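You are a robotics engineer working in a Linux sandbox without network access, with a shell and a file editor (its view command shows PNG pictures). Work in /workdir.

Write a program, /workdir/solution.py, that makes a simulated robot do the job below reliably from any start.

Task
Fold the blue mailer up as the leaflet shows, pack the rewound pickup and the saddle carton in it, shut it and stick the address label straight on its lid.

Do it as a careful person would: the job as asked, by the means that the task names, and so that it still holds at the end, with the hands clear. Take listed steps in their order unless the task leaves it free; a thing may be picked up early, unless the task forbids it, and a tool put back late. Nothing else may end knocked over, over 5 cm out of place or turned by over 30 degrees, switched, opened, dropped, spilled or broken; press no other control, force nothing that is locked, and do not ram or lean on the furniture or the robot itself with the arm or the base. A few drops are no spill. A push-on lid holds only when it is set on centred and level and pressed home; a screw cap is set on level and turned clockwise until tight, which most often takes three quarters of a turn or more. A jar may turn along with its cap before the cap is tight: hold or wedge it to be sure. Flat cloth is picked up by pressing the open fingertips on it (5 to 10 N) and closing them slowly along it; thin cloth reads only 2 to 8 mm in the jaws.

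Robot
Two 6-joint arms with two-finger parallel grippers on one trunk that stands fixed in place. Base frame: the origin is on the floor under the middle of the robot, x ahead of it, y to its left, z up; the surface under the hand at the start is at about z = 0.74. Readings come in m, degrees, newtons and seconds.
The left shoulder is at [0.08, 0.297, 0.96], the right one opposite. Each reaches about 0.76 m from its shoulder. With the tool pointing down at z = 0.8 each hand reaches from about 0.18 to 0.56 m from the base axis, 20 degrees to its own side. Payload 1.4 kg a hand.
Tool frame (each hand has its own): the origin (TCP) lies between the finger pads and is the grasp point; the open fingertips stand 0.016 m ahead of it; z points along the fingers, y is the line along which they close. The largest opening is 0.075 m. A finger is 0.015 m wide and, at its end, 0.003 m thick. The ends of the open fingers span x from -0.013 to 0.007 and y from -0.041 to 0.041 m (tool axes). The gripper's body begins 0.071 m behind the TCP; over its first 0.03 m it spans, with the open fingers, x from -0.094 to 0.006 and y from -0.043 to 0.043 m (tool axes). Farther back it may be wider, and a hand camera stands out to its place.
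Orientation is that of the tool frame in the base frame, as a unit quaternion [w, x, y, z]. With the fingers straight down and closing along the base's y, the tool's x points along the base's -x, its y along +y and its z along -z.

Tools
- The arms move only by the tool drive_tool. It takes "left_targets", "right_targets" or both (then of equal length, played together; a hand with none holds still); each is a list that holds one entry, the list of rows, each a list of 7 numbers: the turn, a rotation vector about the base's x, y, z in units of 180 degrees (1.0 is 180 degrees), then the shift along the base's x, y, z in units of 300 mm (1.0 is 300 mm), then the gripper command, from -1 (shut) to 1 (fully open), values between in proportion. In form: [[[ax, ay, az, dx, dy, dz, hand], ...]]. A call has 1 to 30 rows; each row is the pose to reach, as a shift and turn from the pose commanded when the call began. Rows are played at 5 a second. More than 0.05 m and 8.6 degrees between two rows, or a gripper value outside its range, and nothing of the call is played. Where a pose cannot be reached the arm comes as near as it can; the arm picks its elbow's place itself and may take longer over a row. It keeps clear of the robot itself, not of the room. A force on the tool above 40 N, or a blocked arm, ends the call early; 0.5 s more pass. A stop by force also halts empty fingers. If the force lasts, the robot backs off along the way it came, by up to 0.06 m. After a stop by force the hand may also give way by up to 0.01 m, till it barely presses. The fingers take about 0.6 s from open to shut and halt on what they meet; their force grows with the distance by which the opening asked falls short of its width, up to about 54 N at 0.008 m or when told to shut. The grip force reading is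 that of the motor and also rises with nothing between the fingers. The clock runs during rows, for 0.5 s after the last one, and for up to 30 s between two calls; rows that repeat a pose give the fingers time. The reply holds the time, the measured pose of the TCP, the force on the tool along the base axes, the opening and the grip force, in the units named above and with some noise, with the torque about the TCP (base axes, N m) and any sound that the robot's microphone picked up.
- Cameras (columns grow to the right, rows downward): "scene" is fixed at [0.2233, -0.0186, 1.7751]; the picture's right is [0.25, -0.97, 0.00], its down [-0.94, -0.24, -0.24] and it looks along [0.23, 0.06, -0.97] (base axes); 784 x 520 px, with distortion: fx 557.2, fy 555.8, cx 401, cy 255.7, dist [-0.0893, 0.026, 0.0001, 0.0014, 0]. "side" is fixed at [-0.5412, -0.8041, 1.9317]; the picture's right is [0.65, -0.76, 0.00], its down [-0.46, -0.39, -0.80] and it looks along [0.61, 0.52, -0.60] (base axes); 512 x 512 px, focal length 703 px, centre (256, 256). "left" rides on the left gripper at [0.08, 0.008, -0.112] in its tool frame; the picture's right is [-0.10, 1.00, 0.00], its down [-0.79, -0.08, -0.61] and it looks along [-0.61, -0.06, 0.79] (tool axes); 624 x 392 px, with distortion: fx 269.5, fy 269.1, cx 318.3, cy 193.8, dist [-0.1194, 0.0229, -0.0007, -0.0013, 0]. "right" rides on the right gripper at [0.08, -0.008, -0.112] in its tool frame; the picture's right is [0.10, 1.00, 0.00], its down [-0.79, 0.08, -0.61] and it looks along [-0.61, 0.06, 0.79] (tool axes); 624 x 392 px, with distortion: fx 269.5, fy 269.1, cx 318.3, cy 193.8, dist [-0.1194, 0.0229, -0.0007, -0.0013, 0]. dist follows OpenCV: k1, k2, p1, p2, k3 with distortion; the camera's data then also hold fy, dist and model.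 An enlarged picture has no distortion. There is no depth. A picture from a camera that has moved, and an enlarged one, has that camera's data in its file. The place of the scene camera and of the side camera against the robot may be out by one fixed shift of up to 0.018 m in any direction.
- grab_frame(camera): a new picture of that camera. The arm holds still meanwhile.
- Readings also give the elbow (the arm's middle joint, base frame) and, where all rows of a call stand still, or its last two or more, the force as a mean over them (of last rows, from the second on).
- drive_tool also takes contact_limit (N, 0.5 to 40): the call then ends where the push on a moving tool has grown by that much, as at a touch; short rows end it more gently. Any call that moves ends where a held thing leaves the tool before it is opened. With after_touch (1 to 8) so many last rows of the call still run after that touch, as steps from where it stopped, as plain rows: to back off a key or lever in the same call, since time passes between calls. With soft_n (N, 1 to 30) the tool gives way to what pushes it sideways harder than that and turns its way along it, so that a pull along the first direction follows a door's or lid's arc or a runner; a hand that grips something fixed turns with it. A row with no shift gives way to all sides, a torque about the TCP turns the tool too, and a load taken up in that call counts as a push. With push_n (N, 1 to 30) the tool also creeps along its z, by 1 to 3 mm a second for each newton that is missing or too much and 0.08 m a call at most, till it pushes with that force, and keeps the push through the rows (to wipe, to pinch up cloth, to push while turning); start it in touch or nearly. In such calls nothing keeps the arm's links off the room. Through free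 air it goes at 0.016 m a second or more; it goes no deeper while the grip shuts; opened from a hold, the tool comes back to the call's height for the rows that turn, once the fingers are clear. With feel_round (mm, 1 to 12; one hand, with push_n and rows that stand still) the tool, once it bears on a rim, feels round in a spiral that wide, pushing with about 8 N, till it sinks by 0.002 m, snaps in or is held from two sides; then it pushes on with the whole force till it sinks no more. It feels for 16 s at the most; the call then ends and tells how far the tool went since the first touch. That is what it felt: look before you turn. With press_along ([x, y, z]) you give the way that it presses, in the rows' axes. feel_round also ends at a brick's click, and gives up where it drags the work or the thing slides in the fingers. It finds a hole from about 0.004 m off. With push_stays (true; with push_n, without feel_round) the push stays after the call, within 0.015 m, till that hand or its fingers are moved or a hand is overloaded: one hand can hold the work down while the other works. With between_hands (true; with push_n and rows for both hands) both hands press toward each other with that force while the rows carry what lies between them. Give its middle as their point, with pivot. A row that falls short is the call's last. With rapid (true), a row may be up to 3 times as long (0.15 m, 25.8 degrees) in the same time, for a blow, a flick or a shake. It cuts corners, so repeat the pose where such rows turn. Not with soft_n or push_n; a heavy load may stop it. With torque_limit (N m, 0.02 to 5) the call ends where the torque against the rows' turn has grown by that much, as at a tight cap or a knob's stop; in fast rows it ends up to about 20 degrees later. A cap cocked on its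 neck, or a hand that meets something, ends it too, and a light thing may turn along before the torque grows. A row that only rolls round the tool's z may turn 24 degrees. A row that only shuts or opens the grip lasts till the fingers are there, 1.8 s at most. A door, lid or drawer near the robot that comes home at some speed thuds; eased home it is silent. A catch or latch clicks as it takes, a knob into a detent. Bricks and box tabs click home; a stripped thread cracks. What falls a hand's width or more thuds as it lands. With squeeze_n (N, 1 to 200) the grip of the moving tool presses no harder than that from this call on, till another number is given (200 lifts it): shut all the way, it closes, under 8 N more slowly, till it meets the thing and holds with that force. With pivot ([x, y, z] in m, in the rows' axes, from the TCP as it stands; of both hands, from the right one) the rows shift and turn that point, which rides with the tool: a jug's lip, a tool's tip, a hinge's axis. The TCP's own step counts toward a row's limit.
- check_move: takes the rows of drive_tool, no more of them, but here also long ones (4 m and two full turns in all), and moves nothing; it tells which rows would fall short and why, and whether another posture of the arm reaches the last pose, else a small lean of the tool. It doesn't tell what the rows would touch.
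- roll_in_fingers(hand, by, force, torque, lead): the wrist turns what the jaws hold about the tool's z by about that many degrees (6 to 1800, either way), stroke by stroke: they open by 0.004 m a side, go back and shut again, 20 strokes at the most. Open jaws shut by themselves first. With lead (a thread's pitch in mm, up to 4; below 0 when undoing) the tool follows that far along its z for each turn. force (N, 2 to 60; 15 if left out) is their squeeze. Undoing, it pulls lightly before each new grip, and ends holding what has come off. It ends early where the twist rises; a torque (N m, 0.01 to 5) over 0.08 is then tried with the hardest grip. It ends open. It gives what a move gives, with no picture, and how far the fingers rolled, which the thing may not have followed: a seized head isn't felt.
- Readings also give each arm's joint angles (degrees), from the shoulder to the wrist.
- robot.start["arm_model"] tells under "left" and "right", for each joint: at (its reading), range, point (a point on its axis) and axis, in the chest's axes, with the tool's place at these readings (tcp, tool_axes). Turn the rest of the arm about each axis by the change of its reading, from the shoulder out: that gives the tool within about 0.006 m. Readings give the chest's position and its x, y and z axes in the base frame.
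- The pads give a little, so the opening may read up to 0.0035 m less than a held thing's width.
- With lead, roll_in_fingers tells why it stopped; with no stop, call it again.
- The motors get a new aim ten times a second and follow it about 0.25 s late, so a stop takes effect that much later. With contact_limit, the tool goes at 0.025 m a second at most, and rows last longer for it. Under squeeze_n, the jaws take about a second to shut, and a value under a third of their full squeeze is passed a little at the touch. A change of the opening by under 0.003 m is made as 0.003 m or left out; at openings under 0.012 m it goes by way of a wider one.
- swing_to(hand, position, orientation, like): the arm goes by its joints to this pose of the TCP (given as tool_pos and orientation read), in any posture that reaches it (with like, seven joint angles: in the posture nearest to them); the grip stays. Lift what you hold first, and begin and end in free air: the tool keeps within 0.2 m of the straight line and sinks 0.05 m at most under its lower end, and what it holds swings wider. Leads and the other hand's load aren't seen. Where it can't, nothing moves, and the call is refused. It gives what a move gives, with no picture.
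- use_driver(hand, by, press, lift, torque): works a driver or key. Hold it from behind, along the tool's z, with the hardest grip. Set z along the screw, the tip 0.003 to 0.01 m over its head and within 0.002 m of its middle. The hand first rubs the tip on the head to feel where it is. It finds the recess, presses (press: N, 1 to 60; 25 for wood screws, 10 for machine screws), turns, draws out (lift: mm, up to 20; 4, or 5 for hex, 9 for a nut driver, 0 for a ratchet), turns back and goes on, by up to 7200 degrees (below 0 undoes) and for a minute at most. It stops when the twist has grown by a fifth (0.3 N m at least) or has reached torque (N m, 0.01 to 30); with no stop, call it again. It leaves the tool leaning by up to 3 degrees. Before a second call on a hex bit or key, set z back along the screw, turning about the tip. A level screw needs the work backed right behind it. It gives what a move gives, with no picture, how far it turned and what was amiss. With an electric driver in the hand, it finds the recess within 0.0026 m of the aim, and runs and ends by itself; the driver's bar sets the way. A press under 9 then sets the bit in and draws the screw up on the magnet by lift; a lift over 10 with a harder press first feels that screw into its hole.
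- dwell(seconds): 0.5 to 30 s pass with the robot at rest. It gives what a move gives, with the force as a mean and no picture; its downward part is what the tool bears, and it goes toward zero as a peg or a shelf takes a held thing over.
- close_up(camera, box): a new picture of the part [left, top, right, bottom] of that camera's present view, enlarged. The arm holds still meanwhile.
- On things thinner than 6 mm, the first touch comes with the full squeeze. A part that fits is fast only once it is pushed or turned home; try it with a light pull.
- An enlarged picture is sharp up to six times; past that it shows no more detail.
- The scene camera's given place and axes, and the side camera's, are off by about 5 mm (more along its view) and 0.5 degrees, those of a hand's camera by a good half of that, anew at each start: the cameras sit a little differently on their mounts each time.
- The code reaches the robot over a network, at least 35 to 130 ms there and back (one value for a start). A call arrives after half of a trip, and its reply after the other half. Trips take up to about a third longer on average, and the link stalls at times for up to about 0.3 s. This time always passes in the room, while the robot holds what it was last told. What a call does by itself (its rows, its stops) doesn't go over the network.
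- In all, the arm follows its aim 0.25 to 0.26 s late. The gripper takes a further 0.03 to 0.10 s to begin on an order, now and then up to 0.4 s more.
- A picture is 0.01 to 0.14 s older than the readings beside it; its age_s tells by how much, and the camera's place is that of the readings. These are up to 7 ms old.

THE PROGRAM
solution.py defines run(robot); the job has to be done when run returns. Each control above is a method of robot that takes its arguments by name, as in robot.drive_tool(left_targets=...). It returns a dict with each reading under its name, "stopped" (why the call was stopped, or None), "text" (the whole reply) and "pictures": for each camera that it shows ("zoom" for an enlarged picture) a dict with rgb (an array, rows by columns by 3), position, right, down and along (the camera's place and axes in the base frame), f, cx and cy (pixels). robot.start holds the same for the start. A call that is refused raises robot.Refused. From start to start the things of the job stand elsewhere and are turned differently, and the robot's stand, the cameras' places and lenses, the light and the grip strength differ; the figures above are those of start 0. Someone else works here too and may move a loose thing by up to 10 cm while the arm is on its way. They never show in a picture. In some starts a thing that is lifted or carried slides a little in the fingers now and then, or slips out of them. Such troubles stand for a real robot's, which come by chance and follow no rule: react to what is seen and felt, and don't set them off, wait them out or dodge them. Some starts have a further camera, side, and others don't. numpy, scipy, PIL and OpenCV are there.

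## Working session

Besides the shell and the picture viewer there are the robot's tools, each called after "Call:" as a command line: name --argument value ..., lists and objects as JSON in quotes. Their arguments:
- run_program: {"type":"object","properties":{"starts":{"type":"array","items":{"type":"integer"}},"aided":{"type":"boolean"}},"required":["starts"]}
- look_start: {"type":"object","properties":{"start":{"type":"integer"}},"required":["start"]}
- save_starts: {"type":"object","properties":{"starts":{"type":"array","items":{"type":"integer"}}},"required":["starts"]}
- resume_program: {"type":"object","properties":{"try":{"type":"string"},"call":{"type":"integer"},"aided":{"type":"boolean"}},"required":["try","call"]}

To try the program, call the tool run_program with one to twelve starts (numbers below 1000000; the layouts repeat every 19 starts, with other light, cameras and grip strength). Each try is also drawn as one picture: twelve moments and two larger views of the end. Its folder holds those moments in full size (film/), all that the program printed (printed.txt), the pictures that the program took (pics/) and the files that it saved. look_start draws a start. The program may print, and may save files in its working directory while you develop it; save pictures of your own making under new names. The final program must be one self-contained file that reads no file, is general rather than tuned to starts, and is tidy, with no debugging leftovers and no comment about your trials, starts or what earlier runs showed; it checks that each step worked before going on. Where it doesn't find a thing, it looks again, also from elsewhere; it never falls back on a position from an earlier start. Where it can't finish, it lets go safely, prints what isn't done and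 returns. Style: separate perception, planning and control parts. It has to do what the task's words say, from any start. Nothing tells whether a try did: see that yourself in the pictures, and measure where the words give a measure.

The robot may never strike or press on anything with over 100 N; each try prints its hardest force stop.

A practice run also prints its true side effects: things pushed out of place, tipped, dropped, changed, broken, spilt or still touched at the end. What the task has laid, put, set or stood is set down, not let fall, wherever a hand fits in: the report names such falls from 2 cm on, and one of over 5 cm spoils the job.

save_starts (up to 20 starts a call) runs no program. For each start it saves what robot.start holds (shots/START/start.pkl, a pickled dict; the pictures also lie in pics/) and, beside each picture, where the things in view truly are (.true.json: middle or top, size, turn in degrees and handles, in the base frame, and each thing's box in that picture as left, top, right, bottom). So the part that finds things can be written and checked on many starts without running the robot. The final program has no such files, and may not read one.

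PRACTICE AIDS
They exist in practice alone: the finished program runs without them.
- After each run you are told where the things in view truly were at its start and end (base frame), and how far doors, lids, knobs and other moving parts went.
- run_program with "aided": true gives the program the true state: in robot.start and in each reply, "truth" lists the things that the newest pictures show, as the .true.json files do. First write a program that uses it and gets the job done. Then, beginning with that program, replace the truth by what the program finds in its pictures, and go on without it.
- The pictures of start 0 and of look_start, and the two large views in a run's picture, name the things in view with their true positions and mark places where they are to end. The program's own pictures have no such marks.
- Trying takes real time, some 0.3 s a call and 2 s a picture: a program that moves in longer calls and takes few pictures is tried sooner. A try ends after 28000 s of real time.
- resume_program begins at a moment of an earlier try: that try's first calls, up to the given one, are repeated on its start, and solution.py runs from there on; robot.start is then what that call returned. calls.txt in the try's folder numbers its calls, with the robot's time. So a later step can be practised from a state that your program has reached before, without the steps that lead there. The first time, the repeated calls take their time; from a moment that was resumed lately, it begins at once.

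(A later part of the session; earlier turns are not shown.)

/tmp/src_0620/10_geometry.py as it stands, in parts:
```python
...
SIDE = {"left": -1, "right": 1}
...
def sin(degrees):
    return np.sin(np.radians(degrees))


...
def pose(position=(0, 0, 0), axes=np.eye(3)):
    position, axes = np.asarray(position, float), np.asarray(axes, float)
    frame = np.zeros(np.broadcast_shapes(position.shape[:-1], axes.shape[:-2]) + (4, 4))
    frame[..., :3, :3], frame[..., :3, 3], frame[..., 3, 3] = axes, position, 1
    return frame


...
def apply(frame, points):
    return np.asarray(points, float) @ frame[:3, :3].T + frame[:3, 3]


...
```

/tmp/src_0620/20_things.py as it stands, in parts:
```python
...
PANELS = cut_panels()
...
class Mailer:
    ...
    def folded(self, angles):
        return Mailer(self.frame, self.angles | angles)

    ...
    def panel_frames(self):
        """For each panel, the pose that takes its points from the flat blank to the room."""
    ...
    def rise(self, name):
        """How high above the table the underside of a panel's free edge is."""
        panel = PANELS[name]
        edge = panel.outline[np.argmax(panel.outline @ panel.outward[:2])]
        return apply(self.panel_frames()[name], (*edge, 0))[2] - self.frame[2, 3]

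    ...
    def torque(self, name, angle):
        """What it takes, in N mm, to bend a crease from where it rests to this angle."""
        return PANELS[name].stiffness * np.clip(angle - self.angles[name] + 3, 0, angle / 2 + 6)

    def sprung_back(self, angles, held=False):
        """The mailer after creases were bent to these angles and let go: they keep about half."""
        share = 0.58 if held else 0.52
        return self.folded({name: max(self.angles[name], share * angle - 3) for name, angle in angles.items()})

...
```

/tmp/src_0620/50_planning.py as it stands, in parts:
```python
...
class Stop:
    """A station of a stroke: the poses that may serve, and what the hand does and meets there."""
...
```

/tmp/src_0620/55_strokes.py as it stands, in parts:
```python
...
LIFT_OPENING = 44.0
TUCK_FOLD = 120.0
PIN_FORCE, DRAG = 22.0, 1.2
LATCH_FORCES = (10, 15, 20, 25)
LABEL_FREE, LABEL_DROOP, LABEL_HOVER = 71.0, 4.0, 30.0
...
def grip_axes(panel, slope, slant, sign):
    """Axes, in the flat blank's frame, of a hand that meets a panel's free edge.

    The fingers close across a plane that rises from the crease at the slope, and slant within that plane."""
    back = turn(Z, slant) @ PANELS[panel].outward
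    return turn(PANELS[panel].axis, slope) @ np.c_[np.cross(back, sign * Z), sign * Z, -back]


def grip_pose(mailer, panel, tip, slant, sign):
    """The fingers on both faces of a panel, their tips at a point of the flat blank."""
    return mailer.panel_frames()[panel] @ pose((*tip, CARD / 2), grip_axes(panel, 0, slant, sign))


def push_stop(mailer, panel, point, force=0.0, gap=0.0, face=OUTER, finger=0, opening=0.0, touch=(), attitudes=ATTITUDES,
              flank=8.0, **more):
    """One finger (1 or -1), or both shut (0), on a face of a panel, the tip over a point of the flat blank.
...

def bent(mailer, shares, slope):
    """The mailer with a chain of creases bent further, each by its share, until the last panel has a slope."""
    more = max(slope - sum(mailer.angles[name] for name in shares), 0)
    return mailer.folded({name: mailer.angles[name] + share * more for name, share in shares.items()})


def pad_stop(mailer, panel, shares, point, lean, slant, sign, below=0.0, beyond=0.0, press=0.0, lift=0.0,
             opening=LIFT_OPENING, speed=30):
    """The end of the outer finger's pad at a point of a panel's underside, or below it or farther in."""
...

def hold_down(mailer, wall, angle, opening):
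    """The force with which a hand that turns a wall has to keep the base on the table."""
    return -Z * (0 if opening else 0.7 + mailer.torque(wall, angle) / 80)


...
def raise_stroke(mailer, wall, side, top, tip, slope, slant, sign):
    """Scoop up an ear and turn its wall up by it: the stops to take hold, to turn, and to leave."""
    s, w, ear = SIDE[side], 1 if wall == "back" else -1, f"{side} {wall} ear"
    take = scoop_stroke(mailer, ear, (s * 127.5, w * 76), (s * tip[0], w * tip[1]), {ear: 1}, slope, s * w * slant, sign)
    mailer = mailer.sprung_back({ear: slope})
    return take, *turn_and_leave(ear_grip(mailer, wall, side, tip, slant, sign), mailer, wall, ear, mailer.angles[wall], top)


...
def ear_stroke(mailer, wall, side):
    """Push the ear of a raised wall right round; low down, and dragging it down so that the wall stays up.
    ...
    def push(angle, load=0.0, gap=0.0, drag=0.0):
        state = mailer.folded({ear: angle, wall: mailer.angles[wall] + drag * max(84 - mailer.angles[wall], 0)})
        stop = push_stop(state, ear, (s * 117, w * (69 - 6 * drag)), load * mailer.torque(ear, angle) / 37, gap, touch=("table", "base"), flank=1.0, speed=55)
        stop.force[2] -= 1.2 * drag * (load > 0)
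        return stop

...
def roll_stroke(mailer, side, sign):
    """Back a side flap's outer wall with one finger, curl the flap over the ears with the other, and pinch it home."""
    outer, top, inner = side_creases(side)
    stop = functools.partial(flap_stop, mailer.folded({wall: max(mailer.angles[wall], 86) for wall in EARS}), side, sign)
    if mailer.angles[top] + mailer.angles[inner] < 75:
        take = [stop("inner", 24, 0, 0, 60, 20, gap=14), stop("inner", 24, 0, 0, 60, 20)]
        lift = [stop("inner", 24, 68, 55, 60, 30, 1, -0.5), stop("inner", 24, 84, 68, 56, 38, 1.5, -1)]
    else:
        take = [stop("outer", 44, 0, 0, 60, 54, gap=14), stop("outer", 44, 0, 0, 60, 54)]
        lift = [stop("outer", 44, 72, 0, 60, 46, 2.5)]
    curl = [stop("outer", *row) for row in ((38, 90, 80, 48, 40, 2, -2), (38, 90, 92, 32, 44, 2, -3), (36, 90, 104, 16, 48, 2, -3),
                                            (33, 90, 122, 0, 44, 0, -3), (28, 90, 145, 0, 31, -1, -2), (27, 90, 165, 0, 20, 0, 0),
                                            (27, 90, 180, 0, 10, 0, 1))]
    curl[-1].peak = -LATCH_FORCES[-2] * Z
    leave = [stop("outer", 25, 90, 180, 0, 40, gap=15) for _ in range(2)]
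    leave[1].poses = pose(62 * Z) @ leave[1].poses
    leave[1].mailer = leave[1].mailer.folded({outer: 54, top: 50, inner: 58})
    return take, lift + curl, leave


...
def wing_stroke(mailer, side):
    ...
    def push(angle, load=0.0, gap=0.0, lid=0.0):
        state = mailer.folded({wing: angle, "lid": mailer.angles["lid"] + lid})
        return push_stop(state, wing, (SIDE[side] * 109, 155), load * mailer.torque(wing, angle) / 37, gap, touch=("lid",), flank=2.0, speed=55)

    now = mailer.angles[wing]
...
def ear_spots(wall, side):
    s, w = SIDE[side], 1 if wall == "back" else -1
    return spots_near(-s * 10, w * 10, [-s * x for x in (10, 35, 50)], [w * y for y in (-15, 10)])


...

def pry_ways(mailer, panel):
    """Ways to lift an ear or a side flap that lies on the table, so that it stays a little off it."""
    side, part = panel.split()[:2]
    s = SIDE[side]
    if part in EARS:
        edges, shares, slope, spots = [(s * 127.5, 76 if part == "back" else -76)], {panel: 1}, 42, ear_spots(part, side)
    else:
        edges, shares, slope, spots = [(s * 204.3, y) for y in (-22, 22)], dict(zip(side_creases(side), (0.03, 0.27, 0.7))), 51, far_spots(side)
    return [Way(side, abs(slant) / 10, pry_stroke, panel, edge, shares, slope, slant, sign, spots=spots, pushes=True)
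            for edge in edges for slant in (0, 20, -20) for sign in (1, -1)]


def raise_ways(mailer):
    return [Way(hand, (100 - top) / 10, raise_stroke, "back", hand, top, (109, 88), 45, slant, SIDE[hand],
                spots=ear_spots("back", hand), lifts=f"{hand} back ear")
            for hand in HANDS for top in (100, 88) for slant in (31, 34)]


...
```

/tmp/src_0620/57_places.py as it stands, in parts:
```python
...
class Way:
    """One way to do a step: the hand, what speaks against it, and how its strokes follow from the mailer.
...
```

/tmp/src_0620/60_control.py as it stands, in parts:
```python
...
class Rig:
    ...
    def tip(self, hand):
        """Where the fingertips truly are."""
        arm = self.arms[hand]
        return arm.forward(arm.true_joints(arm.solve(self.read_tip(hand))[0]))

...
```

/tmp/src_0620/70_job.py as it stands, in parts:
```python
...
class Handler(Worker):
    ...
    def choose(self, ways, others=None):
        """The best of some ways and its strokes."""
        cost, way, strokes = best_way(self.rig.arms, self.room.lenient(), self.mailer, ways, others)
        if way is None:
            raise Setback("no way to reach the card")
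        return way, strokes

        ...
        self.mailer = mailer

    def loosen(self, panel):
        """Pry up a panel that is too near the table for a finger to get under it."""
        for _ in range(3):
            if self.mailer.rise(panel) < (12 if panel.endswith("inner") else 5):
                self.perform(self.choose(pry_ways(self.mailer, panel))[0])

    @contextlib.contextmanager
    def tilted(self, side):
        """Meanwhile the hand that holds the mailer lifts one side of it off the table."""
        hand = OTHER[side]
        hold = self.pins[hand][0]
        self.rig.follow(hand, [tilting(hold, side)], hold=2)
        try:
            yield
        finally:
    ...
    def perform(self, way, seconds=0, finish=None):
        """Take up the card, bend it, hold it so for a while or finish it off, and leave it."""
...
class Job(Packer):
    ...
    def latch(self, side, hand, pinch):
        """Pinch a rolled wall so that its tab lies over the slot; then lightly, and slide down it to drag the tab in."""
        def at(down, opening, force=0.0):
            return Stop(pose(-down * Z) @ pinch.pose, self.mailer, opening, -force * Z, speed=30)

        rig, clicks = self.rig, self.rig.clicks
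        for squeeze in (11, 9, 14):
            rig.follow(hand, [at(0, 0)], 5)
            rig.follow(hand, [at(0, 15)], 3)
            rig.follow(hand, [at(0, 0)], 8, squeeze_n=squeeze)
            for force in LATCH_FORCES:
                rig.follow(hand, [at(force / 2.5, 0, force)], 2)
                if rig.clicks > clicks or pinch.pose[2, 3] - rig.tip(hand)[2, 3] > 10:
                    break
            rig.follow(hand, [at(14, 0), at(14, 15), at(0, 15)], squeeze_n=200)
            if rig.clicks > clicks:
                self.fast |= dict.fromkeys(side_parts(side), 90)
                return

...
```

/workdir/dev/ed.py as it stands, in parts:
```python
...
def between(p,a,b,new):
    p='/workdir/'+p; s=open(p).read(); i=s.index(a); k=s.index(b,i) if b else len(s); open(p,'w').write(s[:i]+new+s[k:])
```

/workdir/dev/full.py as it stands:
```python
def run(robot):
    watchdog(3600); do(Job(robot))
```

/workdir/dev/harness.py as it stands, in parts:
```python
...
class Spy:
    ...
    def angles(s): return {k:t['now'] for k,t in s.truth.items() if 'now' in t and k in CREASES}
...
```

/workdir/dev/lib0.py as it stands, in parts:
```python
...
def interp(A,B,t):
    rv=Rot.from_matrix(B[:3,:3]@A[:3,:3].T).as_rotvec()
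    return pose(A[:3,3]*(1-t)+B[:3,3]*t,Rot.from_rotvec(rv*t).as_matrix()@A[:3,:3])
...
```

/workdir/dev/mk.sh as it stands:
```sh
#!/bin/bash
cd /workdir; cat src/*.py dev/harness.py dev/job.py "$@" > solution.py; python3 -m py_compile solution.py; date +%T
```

```bash
cd /workdir && cat > /tmp/e1.py <<'EOF'
import sys; sys.path.insert(0,'dev'); from ed import *
S='src/55_strokes.py'; J='src/70_job.py'
between(S,'def bent(mailer','def hold_down','''def pad_stop(mailer, ear, point, lean, slant, sign, below=0.0, beyond=0.0, press=0.0, lift=0.0, opening=LIFT_OPENING, speed=30):
    """The end of the outer finger's pad at a point of an ear's underside, or below it or farther in."""
    frame = mailer.panel_frames()[ear]
    along = -frame[:3, :3] @ PANELS[ear].outward
    axes = mailer.frame[:3, :3] @ grip_axes(ear, 90 - lean, slant, sign)
    at = apply(frame, (*point, 0)) + beyond * along - below * Z
    at[2] = max(at[2], mailer.frame[2, 3] + 3 * sin(lean) + 6 * abs(sin(slant)))
    return Stop(pose(at + sign * axes[:, 1] * opening / 2, axes), mailer, opening, press * along + lift * frame[:3, 2],
                ("table", ear), speed=speed, toward=frame[:3, 2])


def pry_stroke(mailer, ear, edge, slant, sign):
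    """Press a finger's pad against the cut edge of an ear that lies on the table and draw it up by friction."""
    def stop(angle, **more):
        return pad_stop(mailer.folded({ear: max(angle, mailer.angles[ear])}), ear, edge, 7, slant, sign, **more)

    take = [stop(0, below=-22, beyond=-6, speed=50), stop(0, below=9, beyond=-6, lift=-3.5),
            stop(0, below=9, beyond=5, press=7, lift=-3.5), stop(0, below=9, beyond=5, press=7, lift=-3)]
    there = [stop(42 * part, beyond=5, press=7, lift=1.5 + part, speed=10 + 15 * part) for part in (0.1, 0.3, 0.5, 0.75, 1)]
    leave = stop(42, beyond=-10, speed=60)
    leave.mailer = mailer.sprung_back({ear: 30})
    return take, there, [leave]


def scoop_stroke(mailer, ear, edge, tip, slope, slant, sign):
    """Bring a finger under the edge of an ear that stands a little off the table, slide in and grip it."""
    def stop(angle, lean, slanted, point=edge, **more):
        return pad_stop(mailer.folded({ear: max(angle, mailer.angles[ear])}), ear, point, lean, slanted * slant, sign, **more)

    stops = [stop(0, 12, 0.3, below=-20, beyond=-9, speed=50), stop(0, 12, 0.3, below=9, beyond=-9, lift=-1.5),
             stop(0, 12, 0.3, below=9, beyond=2, press=4.5, lift=-1.5)]
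    stops += [stop(part * slope, 12 + (78 - slope) * (part - 0.25) / 0.75, part, below=4, beyond=4 * part + 2, press=5 - 3 * part, lift=1)
              for part in (0.4, 0.55, 0.7, 0.85, 1)]
    stops.append(stop(slope, 90 - slope, 1, tip, opening=16))
    stops[-1].ignore, state = (ear,), stops[-1].mailer
    return stops + [Stop(grip_pose(state, ear, tip, slant, sign), state, 0, touch=("table", ear), ignore=(ear,), speed=25)]


''')
sub(S,"(s * tip[0], w * tip[1]), {ear: 1}, slope,","(s * tip[0], w * tip[1]), slope,")
between(S,'def pry_ways(','def raise_ways','''def pry_ways(ear):
    side, wall = ear.split()[:2]
    edge = (SIDE[side] * 127.5, 76 if wall == "back" else -76)
    return [Way(side, abs(slant) / 10, pry_stroke, ear, edge, slant, sign, spots=ear_spots(wall, side), pushes=True)
            for slant in (0, 20, -20) for sign in (1, -1)]


''')
between(J,'    def loosen(self','    @contextlib','''    def loosen(self, ear):
        """Pry up an ear that is too near the table for a finger to get under it."""
        for _ in range(3):
            if self.mailer.rise(ear) < 5:
                self.perform(self.choose(pry_ways(ear))[0])

''')
sub(S,'''        return push_stop(state, wing, (SIDE[side] * 109, 155), load * mailer.torque(wing, angle) / 37, gap, touch=("lid",), flank=2.0, speed=55)
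''','''        x, y = np.interp(angle, (45, 95), (105, 109)), np.interp(angle, (45, 95), (139, 155))
        return push_stop(state, wing, (SIDE[side] * x, y), load * mailer.torque(wing, angle) / (x - 72), gap, touch=("lid",), flank=2.0, speed=55)
''')
sub(S,'''        state = mailer.folded({ear: angle, wall: mailer.angles[wall] + drag * max(84 - mailer.angles[wall], 0)})
''','''        state = mailer.folded({ear: angle, wall: mailer.angles[wall] + drag * max(84 - mailer.angles[wall], 0),
                               "lid": mailer.angles["lid"] - SWAY * (wall == "back" and load > 1)})
''')
sub(S,"TUCK_FOLD = 120.0\n","TUCK_FOLD = 120.0\nSWAY = 12.0\n")
sub(S,"LATCH_FORCES = (10, 15, 20, 25)","LATCH_FORCES = (10, 15, 20, 25, 30)")
sub(S,"-LATCH_FORCES[-2] * Z","-LATCH_FORCES[2] * Z")
sub(J,'''            for force in LATCH_FORCES:
''','''            height = rig.tip(hand)[2, 3]
            for force in LATCH_FORCES:
''')
sub(J,"pinch.pose[2, 3] - rig.tip(hand)[2, 3] > 10","height - rig.tip(hand)[2, 3] > 11")
EOF
python3 /tmp/e1.py && python3 /tmp/t3.py; grep -n "latch" runs/105*/printed.txt | cut -c1-170 | head -40
```

```text
099_start37/ck_150.pkl right 66 1.7
   36@50c-109 24@-0c-111 48@-30c-130 36@-50c-136
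   29|21b74 18|6b104 13|13b104 16|16b104 45|32b104 25|24b104 24|21b60 18|14b60 12|12b60 23|23b60 25|25b60 33|33b104
099_start37/ck_150.pkl right 66 1.7
   36@50c-109 24@-0c-111 48@-30c-130 36@-50c-136
   29|21b74 18|6b104 13|13b104 16|16b104 45|32b104 25|24b104 24|21b60 18|14b60 12|12b60 23|23b60 25|25b60 33|33b104
099_start24/ck_raise_walls.pkl left 80 1.2
   36@150c6 36@170c2 36@-170c-2 36@-150c-6
   32|26b138 24|19b138 20|20b138 22|22b138 27|22b104 22|22b104 29|23b104 22|17b104 15|15b104 25|25b104 34|34b104 40|40b104
099_start24/ck_raise_walls.pkl left 66 1.6
   36@150c28 36@150c6 36@170c2 36@-150c-6
   30|27b138 25|20b138 31|30b74 30|30b74 33|27b104 26|26b104 29|23b104 22|17b104 15|15b104 25|25b104 34|34b104 40|40b104
099_start24/ck_raise_walls.pkl right 80 1.4
   36@30c-132 36@-10c-130 48@-30c-130 48@-30c-130
   28|28b138 32|24b74 22|19b104 22|22b104 29|24b104 22|22b104 24|16b104 13|12b104 12|12b60 17|17b104 34|34b104 45|45b104
099_start24/ck_raise_walls.pkl right 66 1.5
   36@50c-136 36@10c-129 36@-30c-132 48@-30c-130
   24|23b74 20|15b104 18|18b104 35|35b104 39|29b104 26|24b104 24|16b104 13|12b104 12|12b60 17|17b104 34|34b104 45|45b104
099_start25/ck_raise_walls.pkl left 75 1.9
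   36@150c-21 36@-170c-28 36@-130c-26 36@-130c-26
   21|21b138 23|23b138 27|26b74 29|28b104 33|30b104 30|28b104 29|20b104 17|17b104 15|15b104 23|23b104 36|36b104 41|41b104
099_start25/ck_raise_walls.pkl left 66 2.2
   48@165c-78 36@-170c-50 36@-130c-26 36@-130c-26
   42|38b60 37|36b60 37|35b60 34|33b104 35|34b104 33|30b104 29|20b104 17|17b104 15|15b104 23|23b104 36|36b104 41|41b104
099_start25/ck_raise_walls.pkl right 75 10.1
   24@60c-88 24@-30c-134 36@-110c-163 24@-60c-157
   23|16b60 13|-7b104 10|10b104 27|25b104 23|22b104 25|24b104 33|29b74 27|22b74 20|20b74 30|18b104 18|18b104 22|22b104
099_start25/ck_raise_walls.pkl right 66 10.7
   36@50c-63 36@-10c-92 24@-60c-157 24@-60c-157
   18|8b104 5|-4b104 2|2b60 8|8b60 22|22b60 22|13b104 11|11b104 27|22b74 20|20b74 30|18b104 18|18b104 22|22b104
099_start21/ck_raise_walls.pkl left 78 1.2
   36@150c28 36@170c28 36@-170c25 36@-150c-6
   31|29b74 29|22b138 19|18b138 27|27b138 45|28b104 22|22b104 29|23b104 22|16b104 15|15b104 25|25b104 33|33b104 40|40b104
099_start21/ck_raise_walls.pkl left 66 1.6
   36@130c26 36@150c6 36@170c2 36@-150c-6
   20|19b74 18|14b138 31|30b74 30|30b74 33|27b104 26|26b104 29|23b104 22|16b104 15|15b104 25|25b104 33|33b104 40|40b104
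099_start21/ck_raise_walls.pkl right 78 1.7
   48@-0c-105 36@10c-107 36@-30c-152 36@-30c-152
   43|30b74 24|20b104 22|21b104 20|20b104 31|31b104 35|25b104 23|15b104 13|13b104 14|14b104 17|17b104 30|30b104 37|37b104
099_start21/ck_raise_walls.pkl right 66 1.9
   60@-0c-90 60@10c-85 60@-20c-111 48@-30c-115
   52|49b60 48|43b60 41|33b60 31|24b60 22|22b60 31|25b104 23|17b104 15|12b104 10|10b60 17|17b60 18|18b60 29|29b60
41:[238] latch 84.3/85.1/3 l[-82,0,28] e[-2,0,0] F[1,1,0] o8.4 M[0,-1]y0t0 li=111/90 lt=69/90
42:[239] latch 84.2/85.1/3 l[-80,0,28] e[0,0,0] F[0,1,0] o15.1 M[0,-1]y0t0 li=101/90 lt=70/90
43:[240] latch 84.2/85.1/3 l[-82,0,28] e[-2,0,0] F[-1,-1,0] o9.0 M[0,-1]y0t0 li=111/90 lt=69/90
44:[241] latch 84.2/85.1/3 l[-82,-2,26] e[-2,-2,2] F[1,0,12] o9.0 M[0,-1]y0t0 li=111/90 lt=69/90
46:[242] latch 87.8/86.5/1 l[-82,-2,24] e[-3,-2,2] F[0,-1,17] o9.2 M[0,-1]y0t0 li=100/90 lt=80/90
47:[243] latch 88.2/87.7/1 l[-81,-1,26] e[-2,-1,-3] F[4,5,-2] o14.5 M[0,-1]y0t1 li=100/90 lt=79/90
89:[289] latch 88.8/88.6/1 r[84,-1,29] e[5,-1,0] F[1,-1,1] o8.7 M[1,2]y-0t0 rt=76/90 ri=104/90
90:[290] latch 88.8/88.6/1 r[82,1,29] e[3,1,1] F[0,-1,1] o15.0 M[1,2]y-0t0 rt=78/90 ri=101/90
91:[291] latch 88.7/88.6/1 r[84,0,29] e[4,0,1] F[1,0,1] o8.9 M[1,2]y-0t0 rt=79/90 ri=101/90
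92:[292] latch 88.7/88.6/1 r[83,-2,27] e[4,-2,2] F[1,-1,13] o8.9 M[1,2]y-0t0 rt=79/90 ri=101/90
93:[293] latch 88.7/88.6/1 r[84,-2,25] e[5,-2,3] F[2,-2,17] o8.9 M[1,2]y-0t0 rt=79/90 ri=101/90
95:[294] latch 88.7/88.6/1 r[85,-4,23] e[5,-4,3] F[3,-3,26] o8.9 M[1,2]y-0t0 rt=80/90 ri=101/90
96:[295] latch 88.9/88.6/1 r[82,1,28] e[2,1,0] F[2,-1,0] o15.0 M[1,2]y-0t0 rt=80/90 ri=99/90
```

```bash
cd /workdir && cat > /tmp/e2.py <<'EOF'
import sys; sys.path.insert(0,'dev'); from ed import *
S='src/55_strokes.py'; J='src/70_job.py'
between(S,'def ear_stroke(','def side_creases','''def ear_stroke(mailer, wall, side):
    """Push the ear of a raised wall right round; low down, and dragging it down so that the wall stays up.

    The ear of a wall that is all but upright is first dragged up, or it would dig into the side flap. At first the lid sways toward the hand."""
    s, w, ear = SIDE[side], 1 if wall == "back" else -1, f"{side} {wall} ear"

    def push(angle, load=0.0, gap=0.0, drag=0.0):
        state = mailer.folded({ear: angle, wall: mailer.angles[wall] + drag * max(84 - mailer.angles[wall], 0),
                               "lid": mailer.angles["lid"] - SWAY * (wall == "back" and angle < 80 and not gap)})
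        stop = push_stop(state, ear, (s * 117, w * (69 - 6 * drag)), load * mailer.torque(ear, angle) / 37, gap, touch=("table", "base"),
                         flank=1.0, speed=55)
        stop.force[2] -= 1.2 * drag * (load > 0)
        return stop

    now, up = mailer.angles[ear], np.clip((mailer.angles[wall] - 80) / 6, 0, 1)
    course = ((12, 1.3, -up), (25, 2, -up), (50, 2, -up), (75, 1.5, 0.3 - up), (100, 1, 0.7), (120, 1, 1), (138, 0.7, 1), (152, 0.5, 1))
    there = [push(angle, load, 0, drag) for angle, load, drag in course if angle > now + 5]
    return [push(now, 0, 13), push(now)], there, [push(130, 0.5, 0, 1), push(105, 0.1, 0, 1), push(88, 0, 3, 1), push(88, 0, 14)]


''')
EOF
python3 /tmp/e2.py && python3 /tmp/t3.py
```

```text
099_start37/ck_150.pkl right 66 1.8
   36@30c-107 24@-0c-111 48@-30c-130 36@-50c-136
   26|13b104 11|11b104 12|12b104 13|13b104 16|16b104 45|32b104 25|24b104 24|21b60 18|14b60 12|12b60 23|23b60 25|25b60 33|33b104
099_start37/ck_150.pkl right 66 1.8
   36@30c-107 24@-0c-111 48@-30c-130 36@-50c-136
   26|13b104 11|11b104 12|12b104 13|13b104 16|16b104 45|32b104 25|24b104 24|21b60 18|14b60 12|12b60 23|23b60 25|25b60 33|33b104
099_start24/ck_raise_walls.pkl left 80 1.2
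   36@150c6 36@170c2 36@-170c-2 36@-150c-6
   32|21b138 20|20b138 20|19b138 20|20b138 22|22b138 27|22b104 22|22b104 29|23b104 22|17b104 15|15b104 25|25b104 34|34b104 40|40b104
099_start24/ck_raise_walls.pkl left 66 1.7
   48@165c54 48@165c34 36@170c2 36@-150c-6
   43|40b138 36|33b138 32|29b138 28|28b138 38|38b104 33|27b104 26|26b104 29|23b104 22|17b104 15|15b104 25|25b104 34|34b104 40|40b104
099_start24/ck_raise_walls.pkl right 80 1.4
   36@30c-132 36@-10c-130 48@-30c-130 48@-30c-130
   28|28b138 27|23b74 22|19b104 22|22b104 29|24b104 22|22b104 24|16b104 13|12b104 12|12b60 17|17b104 34|34b104 45|45b104
099_start24/ck_raise_walls.pkl right 66 1.5
   36@50c-136 36@10c-129 36@-30c-132 48@-30c-130
   24|18b74 14|12b104 18|18b104 35|35b104 39|29b104 26|24b104 24|16b104 13|12b104 12|12b60 17|17b104 34|34b104 45|45b104
099_start25/ck_raise_walls.pkl left 75 1.9
   36@150c-21 36@-170c-28 36@-130c-26 36@-130c-26
   21|21b138 30|28b74 27|26b74 29|28b104 33|30b104 30|28b104 29|20b104 17|17b104 15|15b104 23|23b104 36|36b104 41|41b104
099_start25/ck_raise_walls.pkl left 66 2.2
   48@165c-78 36@-170c-50 36@-130c-26 36@-130c-26
   42|37b60 36|36b60 37|35b60 34|33b104 35|34b104 33|30b104 29|20b104 17|17b104 15|15b104 23|23b104 36|36b104 41|41b104
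099_start25/ck_raise_walls.pkl right 75 11.1
   24@60c-112 24@-30c-134 36@-110c-163 24@-60c-157
   22|17b74 12|7b104 5|-10b104 10|10b104 27|25b104 23|22b104 25|24b104 33|29b74 27|22b74 20|20b74 30|18b104 18|18b104 22|22b104
099_start25/ck_raise_walls.pkl right 66 16.5
   36@30c-48 48@-15c-26 36@-30c6 48@-15c7
   10|-3b74 -3|-3b74 9|9b74 12|11b74 15|15b74 34|29b104 27|23b104 23|23b104 36|31b104 29|23b104 20|17b104 17|17b104 18|18b104
099_start21/ck_raise_walls.pkl left 78 1.2
   36@150c28 36@170c28 36@-170c25 36@-150c-6
   31|29b74 28|25b138 25|20b138 19|18b138 27|27b138 45|28b104 22|22b104 29|23b104 22|16b104 15|15b104 25|25b104 33|33b104 40|40b104
099_start21/ck_raise_walls.pkl left 66 1.8
   36@130c26 36@150c28 36@170c2 36@-150c-6
   20|20b74 21|21b138 21|21b138 31|30b74 30|30b74 33|27b104 26|26b104 29|23b104 22|16b104 15|15b104 25|25b104 33|33b104 40|40b104
099_start21/ck_raise_walls.pkl right 78 1.7
   48@-0c-105 36@10c-107 36@-30c-152 36@-30c-152
   43|27b104 20|20b104 21|21b104 22|21b104 20|20b104 31|31b104 35|25b104 23|15b104 13|13b104 14|14b104 17|17b104 30|30b104 37|37b104
099_start21/ck_raise_walls.pkl right 66 2.0
   60@-0c-90 60@10c-85 60@-20c-111 48@-30c-115
   52|47b60 45|44b60 44|41b60 41|33b60 31|24b60 22|22b60 31|25b104 23|17b104 15|12b104 10|10b60 17|17b60 18|18b60 29|29b60
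```

```bash
cd /workdir && dev/mk.sh dev/full.py
```

```text
06:18:53
```

Call:
run_program --starts '[38,39,41,45,47,50,51,53,48,56]' --aided true

```text
start 38: the program ran to its end; ended at 800 s after 307 calls; force stops 0; side effects: none; picture: runs/106_start38/film.png
truly, at the start (base frame, m): blue mailer middle [0.357, 0.103, 0.741], turned -51.0 degrees; rewound pickup middle [0.392, 0.374, 0.748], turned -167.0 degrees; blue mailer inside top [0.36, 0.105, 0.743], turned -51.0 degrees; saddle carton middle [0.595, 0.366, 0.748], turned 119.0 degrees; address label middle [0.498, -0.269, 0.815], turned -68.0 degrees; blue mailer front wall middle [0.295, 0.052, 0.741], turned to 0.0 degrees (shut 90.0, open 0.0); blue mailer right front ear middle [0.36, -0.027, 0.741], turned to -0.0 degrees (shut 90.0, open 0.0); blue mailer left back ear middle [0.354, 0.232, 0.741], turned to 0.0 degrees (shut 90.0, open 0.0); blue mailer left inner wall middle [0.246, 0.24, 0.741], turned to -0.0 degrees (shut 90.0, open 0.0); blue mailer right outer wall middle [0.428, 0.015, 0.741], turned to -0.0 degrees (shut 90.0, open 0.0); blue mailer left wall top middle [0.266, 0.215, 0.741], turned to -0.0 degrees (shut 90.0, open 0.0); blue mailer left front ear middle [0.231, 0.132, 0.741], turned to -0.0 degrees (shut 90.0, open 0.0); blue mailer left lid wing middle [0.423, 0.276, 0.741], turned to 0.0 degrees (shut 90.0, open 0.0); blue mailer left outer wall middle [0.286, 0.19, 0.741], turned to -0.0 degrees (shut 90.0, open 0.0); blue mailer right wall top middle [0.448, -0.01, 0.741], turned to -0.0 degrees (shut 90.0, open 0.0); blue mailer right inner wall middle [0.468, -0.034, 0.741], turned to -0.0 degrees (shut 90.0, open 0.0)
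truly, at the end (base frame, m): blue mailer middle [0.429, 0.101, 0.741], turned -57.0 degrees; rewound pickup middle [0.453, 0.398, 0.748], turned -177.0 degrees; blue mailer inside top [0.432, 0.103, 0.743], turned -57.0 degrees; saddle carton middle [0.595, 0.366, 0.748], turned 119.0 degrees; address label middle [0.498, -0.269, 0.815], turned -68.0 degrees; machine head middle [0.41, -0.391, 0.763], turned -86.0 degrees; machine head middle [0.409, -0.445, 0.763], turned -96.0 degrees; machine head middle [0.41, -0.495, 0.763], turned -87.0 degrees; machine head middle [0.41, -0.548, 0.763], turned -93.0 degrees; ukulele neck middle [0.31, -0.602, 0.767], turned -90.0 degrees; blue mailer left lid wing middle [0.423, 0.208, 0.85], turned to 0.0 degrees (shut 90.0, open 0.0); neck stand middle [0.31, -0.618, 0.748], turned -90.0 degrees; bush nut middle [0.395, -0.625, 0.752], turned -90.0 degrees; bush washer middle [0.433, -0.625, 0.757], turned -90.0 degrees; label feeder middle [0.538, -0.253, 0.777], turned -68.0 degrees; blue mailer left wall top middle [0.385, 0.169, 0.8], turned to 79.2 degrees (shut 90.0, open 0.0)
truly, parts that move: blue mailer front wall turns from 90 (shut) to 0 (open) degrees: 0 at the start, 0 to 139.6 on the way, 89.3 at the end; blue mailer right front ear turns from 90 (shut) to 0 (open) degrees: -0 at the start, -9.9 to 153.4 on the way, 89.4 at the end; blue mailer left back ear turns from 90 (shut) to 0 (open) degrees: 0 at the start, -7.2 to 147.2 on the way, 89.4 at the end; blue mailer left inner wall turns from 90 (shut) to 0 (open) degrees: -0 at the start, -0 to 111.4 on the way, 100 at the end; blue mailer right outer wall turns from 90 (shut) to 0 (open) degrees: -0 at the start, -0.1 to 90.4 on the way, 89.6 at the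 end; blue mailer left wall top turns from 90 (shut) to 0 (open) degrees: -0 at the start, -0 to 80.3 on the way, 79.2 at the end; blue mailer left front ear turns from 90 (shut) to 0 (open) degrees: -0 at the start, -9.9 to 160.5 on the way, 89.5 at the end; blue mailer left lid wing turns from 90 (shut) to 0 (open) degrees: 0 at the start, 0 to 0 on the way, 0 at the end
[257] pack the carton: the carton was not where it had been.
[263] pack the carton: the carton was not where it had been.
[282] pack the carton: the carton was not where it had been.
[290] pack the carton: the carton was not where it had been.
[298] pack the carton: the carton was not where it had been.
get_ready:40 clear_table:48 raise_walls:116 fold_ears:165 roll_sides:249 FAILED pack [307] Trouble('could not pack the carton') 738s

start 39: the program ran to its end; ended at 828 s after 296 calls; force stops 0; side effects: ret box front is still touched; picture: runs/106_start39/film.png
truly, at the start (base frame, m): blue mailer middle [0.305, -0.059, 0.741], turned -92.0 degrees; rewound pickup middle [0.241, 0.216, 0.748], turned -56.0 degrees; blue mailer inside top [0.309, -0.059, 0.743], turned -92.0 degrees; saddle carton middle [0.501, 0.115, 0.748], turned 38.0 degrees; address label middle [0.454, -0.279, 0.815], turned -86.0 degrees; blue mailer right wall top middle [0.299, -0.204, 0.741], turned to -0.0 degrees (shut 90.0, open 0.0); blue mailer right inner wall middle [0.298, -0.235, 0.741], turned to -0.0 degrees (shut 90.0, open 0.0); blue mailer right outer wall middle [0.3, -0.171, 0.741], turned to -0.0 degrees (shut 90.0, open 0.0); blue mailer right back ear middle [0.38, -0.164, 0.741], turned to 0.0 degrees (shut 90.0, open 0.0); blue mailer right front ear middle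 [0.222, -0.158, 0.741], turned to -0.0 degrees (shut 90.0, open 0.0); label feeder middle [0.497, -0.276, 0.777], turned -86.0 degrees; blue mailer right lid wing middle [0.461, -0.158, 0.741], turned to 0.0 degrees (shut 90.0, open 0.0); blue mailer left front ear middle [0.23, 0.046, 0.741], turned to -0.0 degrees (shut 90.0, open 0.0); blue mailer back wall middle [0.385, -0.062, 0.741], turned to -0.0 degrees (shut 90.0, open 0.0); blue mailer left outer wall middle [0.309, 0.053, 0.741], turned to -0.0 degrees (shut 90.0, open 0.0); blue mailer left wall top middle [0.311, 0.086, 0.741], turned to -0.0 degrees (shut 90.0, open 0.0)
truly, at the end (base frame, m): blue mailer middle [0.361, -0.087, 0.741], turned -99.0 degrees; rewound pickup middle [0.465, 0.249, 0.748], turned 1.0 degrees; blue mailer inside top [0.365, -0.088, 0.743], turned -99.0 degrees; saddle carton middle [0.562, 0.238, 0.748], turned 2.0 degrees; address label middle [0.454, -0.279, 0.815], turned -86.0 degrees; blue mailer front wall middle [0.311, -0.079, 0.77], turned to 91.1 degrees (shut 90.0, open 0.0); blue mailer right front ear middle [0.32, -0.161, 0.769], turned to 90.9 degrees (shut 90.0, open 0.0); blue mailer left inner wall middle [0.389, 0.082, 0.76], turned to -0.2 degrees (shut 90.0, open 0.0); blue mailer left front ear middle [0.333, 0.021, 0.769], turned to 14.8 degrees (shut 90.0, open 0.0); blue mailer left wall top middle [0.385, 0.055, 0.744], turned to 30.6 degrees (shut 90.0, open 0.0); blue mailer left back ear middle [0.415, -0.011, 0.775], turned to 78.7 degrees (shut 90.0, open 0.0); blue mailer right back ear middle [0.388, -0.175, 0.775], turned to 84.5 degrees (shut 90.0, open 0.0); blue mailer left outer wall middle [0.379, 0.024, 0.742], turned to 0.5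 degrees (shut 90.0, open 0.0); blue mailer right outer wall middle [0.343, -0.198, 0.742], turned to 0.9 degrees (shut 90.0, open 0.0); blue mailer left lid wing middle [0.466, -0.01, 0.842], turned to 0.0 degrees (shut 90.0, open 0.0); blue mailer back wall middle [0.422, -0.097, 0.769], turned to 68.8 degrees (shut 90.0, open 0.0)
truly, parts that move: blue mailer right wall top turns from 90 (shut) to 0 (open) degrees: -0 at the start, -0 to 1.3 on the way, 1.2 at the end; blue mailer right inner wall turns from 90 (shut) to 0 (open) degrees: -0 at the start, -0 to 0.9 on the way, 0.9 at the end; blue mailer right outer wall turns from 90 (shut) to 0 (open) degrees: -0 at the start, -0.1 to 5.2 on the way, 0.9 at the end; blue mailer right back ear turns from 90 (shut) to 0 (open) degrees: 0 at the start, -2.5 to 146.8 on the way, 84.5 at the end; blue mailer right front ear turns from 90 (shut) to 0 (open) degrees: -0 at the start, -19.1 to 157.1 on the way, 90.9 at the end; blue mailer right lid wing turns from 90 (shut) to 0 (open) degrees: 0 at the start, 0 to 0.1 on the way, 0.1 at the end; blue mailer left front ear turns from 90 (shut) to 0 (open) degrees: -0 at the start, -19.1 to 32.2 on the way, 14.8 at the end; blue mailer back wall turns from 90 (shut) to 0 (open) degrees: -0 at the start, -0.3 to 98.3 on the way, 68.8 at the end
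get_ready:40 clear_table:56 raise_walls:132 fold_ears:221 FAILED roll_sides [296] Trouble('could not fold the left outer') 843s

start 41: the program ran to its end; ended at 471 s after 175 calls; force stops 0; side effects: ret box is still touched; ret box left back ear is still touched; picture: runs/106_start41/film.png
truly, at the start (base frame, m): blue mailer middle [0.355, -0.138, 0.741], turned -66.0 degrees; rewound pickup middle [0.29, 0.15, 0.748], turned 126.0 degrees; blue mailer inside top [0.358, -0.136, 0.743], turned -66.0 degrees; saddle carton middle [0.476, 0.147, 0.748], turned 41.0 degrees; address label middle [0.341, -0.446, 0.815], turned -94.0 degrees; blue mailer right front ear middle [0.325, -0.263, 0.741], turned to -0.0 degrees (shut 90.0, open 0.0); blue mailer front wall middle [0.282, -0.171, 0.741], turned to 0.0 degrees (shut 90.0, open 0.0); blue mailer right outer wall middle [0.401, -0.24, 0.741], turned to -0.0 degrees (shut 90.0, open 0.0); blue mailer right wall top middle [0.414, -0.27, 0.741], turned to -0.0 degrees (shut 90.0, open 0.0); blue mailer left inner wall middle [0.282, 0.023, 0.741], turned to -0.0 degrees (shut 90.0, open 0.0); blue mailer right inner wall middle [0.427, -0.298, 0.741], turned to -0.0 degrees (shut 90.0, open 0.0); blue mailer left wall top middle [0.295, -0.006, 0.741], turned to -0.0 degrees (shut 90.0, open 0.0); blue mailer left outer wall middle [0.309, -0.035, 0.741], turned to -0.0 degrees (shut 90.0, open 0.0); blue mailer right back ear middle [0.469, -0.198, 0.741], turned to 0.0 degrees (shut 90.0, open 0.0); blue mailer left front ear middle [0.241, -0.077, 0.741], turned to -0.0 degrees (shut 90.0, open 0.0); blue mailer left back ear middle [0.385, -0.012, 0.741], turned to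 0.0 degrees (shut 90.0, open 0.0)
truly, at the end (base frame, m): blue mailer middle [0.363, -0.08, 0.741], turned -103.0 degrees; rewound pickup middle [0.576, 0.194, 0.748], turned 178.0 degrees; blue mailer inside top [0.367, -0.081, 0.743], turned -103.0 degrees; saddle carton middle [0.555, 0.12, 0.748], turned 0.0 degrees; address label middle [0.341, -0.446, 0.815], turned -94.0 degrees; blue mailer left outer wall middle [0.388, 0.03, 0.742], turned to 0.0 degrees (shut 90.0, open 0.0); blue mailer left back ear middle [0.434, -0.004, 0.776], turned to 64.7 degrees (shut 90.0, open 0.0); blue mailer left wall top middle [0.395, 0.061, 0.742], turned to 1.1 degrees (shut 90.0, open 0.0); blue mailer right outer wall middle [0.339, -0.19, 0.742], turned to 0.1 degrees (shut 90.0, open 0.0); blue mailer left front ear middle [0.332, 0.032, 0.769], turned to -1.0 degrees (shut 90.0, open 0.0); blue mailer front wall middle [0.31, -0.068, 0.77], turned to 83.0 degrees (shut 90.0, open 0.0); blue mailer right front ear middle [0.287, -0.168, 0.769], turned to -1.0 degrees (shut 90.0, open 0.0); blue mailer left inner wall middle [0.402, 0.092, 0.743], turned to 0.8 degrees (shut 90.0, open 0.0); blue mailer back wall middle [0.431, -0.095, 0.765], turned to 52.3 degrees (shut 90.0, open 0.0); blue mailer right back ear middle [0.408, -0.195, 0.763], turned to -1.2 degrees (shut 90.0, open 0.0); blue mailer right wall top middle [0.332, -0.221, 0.742], turned to 0.9 degrees (shut 90.0, open 0.0)
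truly, parts that move: blue mailer right front ear turns from 90 (shut) to 0 (open) degrees: -0 at the start, -10.6 to 0.2 on the way, -1 at the end; blue mailer front wall turns from 90 (shut) to 0 (open) degrees: 0 at the start, 0 to 139.9 on the way, 83 at the end; blue mailer right outer wall turns from 90 (shut) to 0 (open) degrees: -0 at the start, -0.1 to 0.7 on the way, 0.1 at the end; blue mailer right wall top turns from 90 (shut) to 0 (open) degrees: -0 at the start, -0 to 1 on the way, 0.9 at the end; blue mailer left inner wall turns from 90 (shut) to 0 (open) degrees: -0 at the start, -0 to 0.9 on the way, 0.8 at the end; blue mailer right inner wall turns from 90 (shut) to 0 (open) degrees: -0 at the start, -0 to -0 on the way, -0 at the end; blue mailer left wall top turns from 90 (shut) to 0 (open) degrees: -0 at the start, -0 to 1.3 on the way, 1.1 at the end; blue mailer left outer wall turns from 90 (shut) to 0 (open) degrees: -0 at the start, -0 to 0.5 on the way, 0 at the end
get_ready:52 clear_table:68 raise_walls:137 FAILED fold_ears [175] Trouble('could not fold the left back ear') 558s

start 45: the program ran to its end; ended at 1289 s after 534 calls; force stops 1, the hardest at 40 N; side effects: none; picture: runs/106_start45/film.png
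truly, at the start (base frame, m): blue mailer middle [0.234, -0.015, 0.741], turned -70.0 degrees; rewound pickup middle [0.356, 0.325, 0.748], turned 11.0 degrees; blue mailer inside top [0.237, -0.014, 0.743], turned -70.0 degrees; saddle carton middle [0.481, 0.313, 0.748], turned -137.0 degrees; address label middle [0.423, -0.294, 0.815], turned -74.0 degrees; blue mailer right back ear middle [0.343, -0.085, 0.741], turned to 0.0 degrees (shut 90.0, open 0.0); blue mailer right outer wall middle [0.272, -0.121, 0.741], turned to -0.0 degrees (shut 90.0, open 0.0); blue mailer right wall top middle [0.283, -0.152, 0.741], turned to -0.0 degrees (shut 90.0, open 0.0); blue mailer left lid wing middle [0.352, 0.126, 0.741], turned to 0.0 degrees (shut 90.0, open 0.0); blue mailer right inner wall middle [0.294, -0.181, 0.741], turned to -0.0 degrees (shut 90.0, open 0.0); blue mailer right lid wing middle [0.416, -0.049, 0.741], turned to 0.0 degrees (shut 90.0, open 0.0); blue mailer left back ear middle [0.273, 0.108, 0.741], turned to 0.0 degrees (shut 90.0, open 0.0); blue mailer back wall middle [0.31, 0.012, 0.741], turned to -0.0 degrees (shut 90.0, open 0.0); blue mailer right front ear middle [0.194, -0.139, 0.741], turned to -0.0 degrees (shut 90.0, open 0.0); blue mailer lid middle [0.384, 0.039, 0.741], turned to -0.0 degrees (shut 90.0, open 0.0); blue mailer front wall middle [0.158, -0.043, 0.741], turned to 0.0 degrees (shut 90.0, open 0.0)
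truly, at the end (base frame, m): blue mailer middle [0.385, 0.141, 0.741], turned -62.0 degrees; rewound pickup middle [0.373, 0.135, 0.751], turned -58.0 degrees; blue mailer inside top [0.388, 0.142, 0.743], turned -62.0 degrees; saddle carton middle [0.41, 0.151, 0.751], turned 118.0 degrees; address label middle [0.395, 0.121, 0.799], turned -62.0 degrees; machine head middle [0.309, -0.441, 0.763], turned -86.0 degrees; machine head middle [0.309, -0.495, 0.763], turned -96.0 degrees; machine head middle [0.309, -0.545, 0.763], turned -87.0 degrees; blue mailer left wall top middle [0.348, 0.212, 0.8], turned to 77.4 degrees (shut 90.0, open 0.0); machine head middle [0.309, -0.599, 0.763], turned -93.0 degrees; label feeder middle [0.464, -0.282, 0.777], turned -74.0 degrees; blue mailer left outer wall middle [0.346, 0.215, 0.771], turned to 89.7 degrees (shut 90.0, open 0.0); blue mailer left back ear middle [0.373, 0.225, 0.769], turned to 89.5 degrees (shut 90.0, open 0.0); blue mailer left inner wall middle [0.349, 0.208, 0.773], turned to 101.7 degrees (shut 90.0, open 0.0); blue mailer left lid wing middle [0.352, 0.205, 0.776], turned to 89.0 degrees (shut 90.0, open 0.0); blue mailer left front ear middle [0.322, 0.198, 0.769], turned to 89.5 degrees (shut 90.0, open 0.0)
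truly, parts that move: blue mailer right back ear turns from 90 (shut) to 0 (open) degrees: 0 at the start, -2.7 to 133 on the way, 89.4 at the end; blue mailer right outer wall turns from 90 (shut) to 0 (open) degrees: -0 at the start, -0.1 to 90.4 on the way, 89.5 at the end; blue mailer right wall top turns from 90 (shut) to 0 (open) degrees: -0 at the start, -0 to 95.3 on the way, 93.3 at the end; blue mailer left lid wing turns from 90 (shut) to 0 (open) degrees: 0 at the start, 0 to 152.4 on the way, 89 at the end; blue mailer right inner wall turns from 90 (shut) to 0 (open) degrees: -0 at the start, -0 to 111.6 on the way, 85.9 at the end; blue mailer right lid wing turns from 90 (shut) to 0 (open) degrees: 0 at the start, -11.3 to 138.9 on the way, 88.9 at the end; blue mailer left back ear turns from 90 (shut) to 0 (open) degrees: 0 at the start, -4.8 to 137 on the way, 89.5 at the end; blue mailer back wall turns from 90 (shut) to 0 (open) degrees: -0 at the start, -0 to 99.6 on the way, 91.2 at the end
get_ready:44 clear_table:44 raise_walls:117 fold_ears:163 roll_sides:264 pack:293 fold_flaps:476 shut_lid:503 label:531 finish:534 OK 1425s

start 47: the program ran to its end; ended at 1289 s after 504 calls; force stops 1, the hardest at 40 N; side effects: none; picture: runs/106_start47/film.png
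truly, at the start (base frame, m): blue mailer middle [0.307, 0.011, 0.741], turned -108.0 degrees; rewound pickup middle [0.335, 0.272, 0.748], turned 177.0 degrees; blue mailer inside top [0.311, 0.01, 0.743], turned -108.0 degrees; saddle carton middle [0.468, 0.183, 0.748], turned 98.0 degrees; address label middle [0.476, -0.243, 0.815], turned -107.0 degrees; blue mailer right back ear middle [0.351, -0.11, 0.741], turned to 0.0 degrees (shut 90.0, open 0.0); blue mailer right outer wall middle [0.273, -0.096, 0.741], turned to -0.0 degrees (shut 90.0, open 0.0); blue mailer right wall top middle [0.263, -0.127, 0.741], turned to -0.0 degrees (shut 90.0, open 0.0); blue mailer back wall middle [0.384, -0.013, 0.741], turned to -0.0 degrees (shut 90.0, open 0.0); blue mailer right inner wall middle [0.254, -0.157, 0.741], turned to -0.0 degrees (shut 90.0, open 0.0); blue mailer left inner wall middle [0.36, 0.179, 0.741], turned to -0.0 degrees (shut 90.0, open 0.0); blue mailer right lid wing middle [0.431, -0.126, 0.741], turned to 0.0 degrees (shut 90.0, open 0.0); blue mailer right front ear middle [0.201, -0.062, 0.741], turned to -0.0 degrees (shut 90.0, open 0.0); blue mailer left wall top middle [0.351, 0.149, 0.741], turned to -0.0 degrees (shut 90.0, open 0.0); blue mailer lid middle [0.459, -0.037, 0.741], turned to -0.0 degrees (shut 90.0, open 0.0); blue mailer front wall middle [0.231, 0.036, 0.741], turned to 0.0 degrees (shut 90.0, open 0.0)
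truly, at the end (base frame, m): blue mailer middle [0.441, 0.101, 0.741], turned -71.0 degrees; rewound pickup middle [0.428, 0.093, 0.751], turned 111.0 degrees; blue mailer inside top [0.444, 0.103, 0.743], turned -71.0 degrees; saddle carton middle [0.468, 0.106, 0.751], turned 109.0 degrees; address label middle [0.449, 0.083, 0.799], turned -71.0 degrees; machine head middle [0.36, -0.491, 0.763], turned -86.0 degrees; machine head middle [0.359, -0.545, 0.763], turned -96.0 degrees; machine head middle [0.36, -0.595, 0.763], turned -87.0 degrees; machine head middle [0.36, -0.648, 0.763], turned -93.0 degrees; blue mailer left wall top middle [0.414, 0.177, 0.8], turned to 79.0 degrees (shut 90.0, open 0.0); blue mailer left outer wall middle [0.413, 0.18, 0.771], turned to 89.6 degrees (shut 90.0, open 0.0); blue mailer left front ear middle [0.387, 0.168, 0.769], turned to 89.5 degrees (shut 90.0, open 0.0); label feeder middle [0.517, -0.256, 0.777], turned -107.0 degrees; blue mailer left inner wall middle [0.416, 0.174, 0.773], turned to 100.1 degrees (shut 90.0, open 0.0); blue mailer left lid wing middle [0.418, 0.17, 0.776], turned to 89.0 degrees (shut 90.0, open 0.0); blue mailer left back ear middle [0.441, 0.186, 0.769], turned to 89.5 degrees (shut 90.0, open 0.0)
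truly, parts that move: blue mailer right back ear turns from 90 (shut) to 0 (open) degrees: 0 at the start, -6.4 to 128.5 on the way, 89.5 at the end; blue mailer right outer wall turns from 90 (shut) to 0 (open) degrees: -0 at the start, -1 to 90.4 on the way, 89.5 at the end; blue mailer right wall top turns from 90 (shut) to 0 (open) degrees: -0 at the start, -0 to 99.2 on the way, 93.2 at the end; blue mailer back wall turns from 90 (shut) to 0 (open) degrees: -0 at the start, -0 to 98 on the way, 91.2 at the end; blue mailer right inner wall turns from 90 (shut) to 0 (open) degrees: -0 at the start, -0 to 110.4 on the way, 86.1 at the end; blue mailer left inner wall turns from 90 (shut) to 0 (open) degrees: -0 at the start, -0 to 111.9 on the way, 100.1 at the end; blue mailer right lid wing turns from 90 (shut) to 0 (open) degrees: 0 at the start, 0 to 140.9 on the way, 88.9 at the end; blue mailer right front ear turns from 90 (shut) to 0 (open) degrees: -0 at the start, -16.8 to 146.6 on the way, 89.4 at the end
get_ready:48 clear_table:64 raise_walls:148 fold_ears:218 roll_sides:327 pack:355 fold_flaps:449 shut_lid:474 label:501 finish:504 OK 1130s

start 50: the program ran to its end; ended at 1155 s after 449 calls; force stops 0; side effects: none; picture: runs/106_start50/film.png
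truly, at the start (base frame, m): blue mailer middle [0.347, -0.047, 0.741], turned -111.0 degrees; rewound pickup middle [0.39, 0.183, 0.748], turned 9.0 degrees; blue mailer inside top [0.35, -0.048, 0.743], turned -111.0 degrees; saddle carton middle [0.258, 0.172, 0.748], turned 164.0 degrees; address label middle [0.451, -0.28, 0.815], turned -110.0 degrees; blue mailer left inner wall middle [0.41, 0.118, 0.741], turned to 0.0 degrees (shut 90.0, open 0.0); blue mailer left wall top middle [0.398, 0.089, 0.741], turned to 0.0 degrees (shut 90.0, open 0.0); blue mailer left front ear middle [0.309, 0.077, 0.742], turned to -0.0 degrees (shut 90.0, open 0.0); blue mailer left outer wall middle [0.387, 0.059, 0.741], turned to -0.0 degrees (shut 90.0, open 0.0); blue mailer right outer wall middle [0.306, -0.152, 0.741], turned to 0.0 degrees (shut 90.0, open 0.0); blue mailer right wall top middle [0.295, -0.182, 0.741], turned to 0.0 degrees (shut 90.0, open 0.0); blue mailer right front ear middle [0.236, -0.114, 0.741], turned to -0.0 degrees (shut 90.0, open 0.0); blue mailer right back ear middle [0.384, -0.17, 0.741], turned to 0.0 degrees (shut 90.0, open 0.0); blue mailer right inner wall middle [0.284, -0.211, 0.741], turned to 0.0 degrees (shut 90.0, open 0.0); blue mailer front wall middle [0.272, -0.018, 0.741], turned to -0.0 degrees (shut 90.0, open 0.0); blue mailer left back ear middle [0.457, 0.021, 0.741], turned to 0.0 degrees (shut 90.0, open 0.0)
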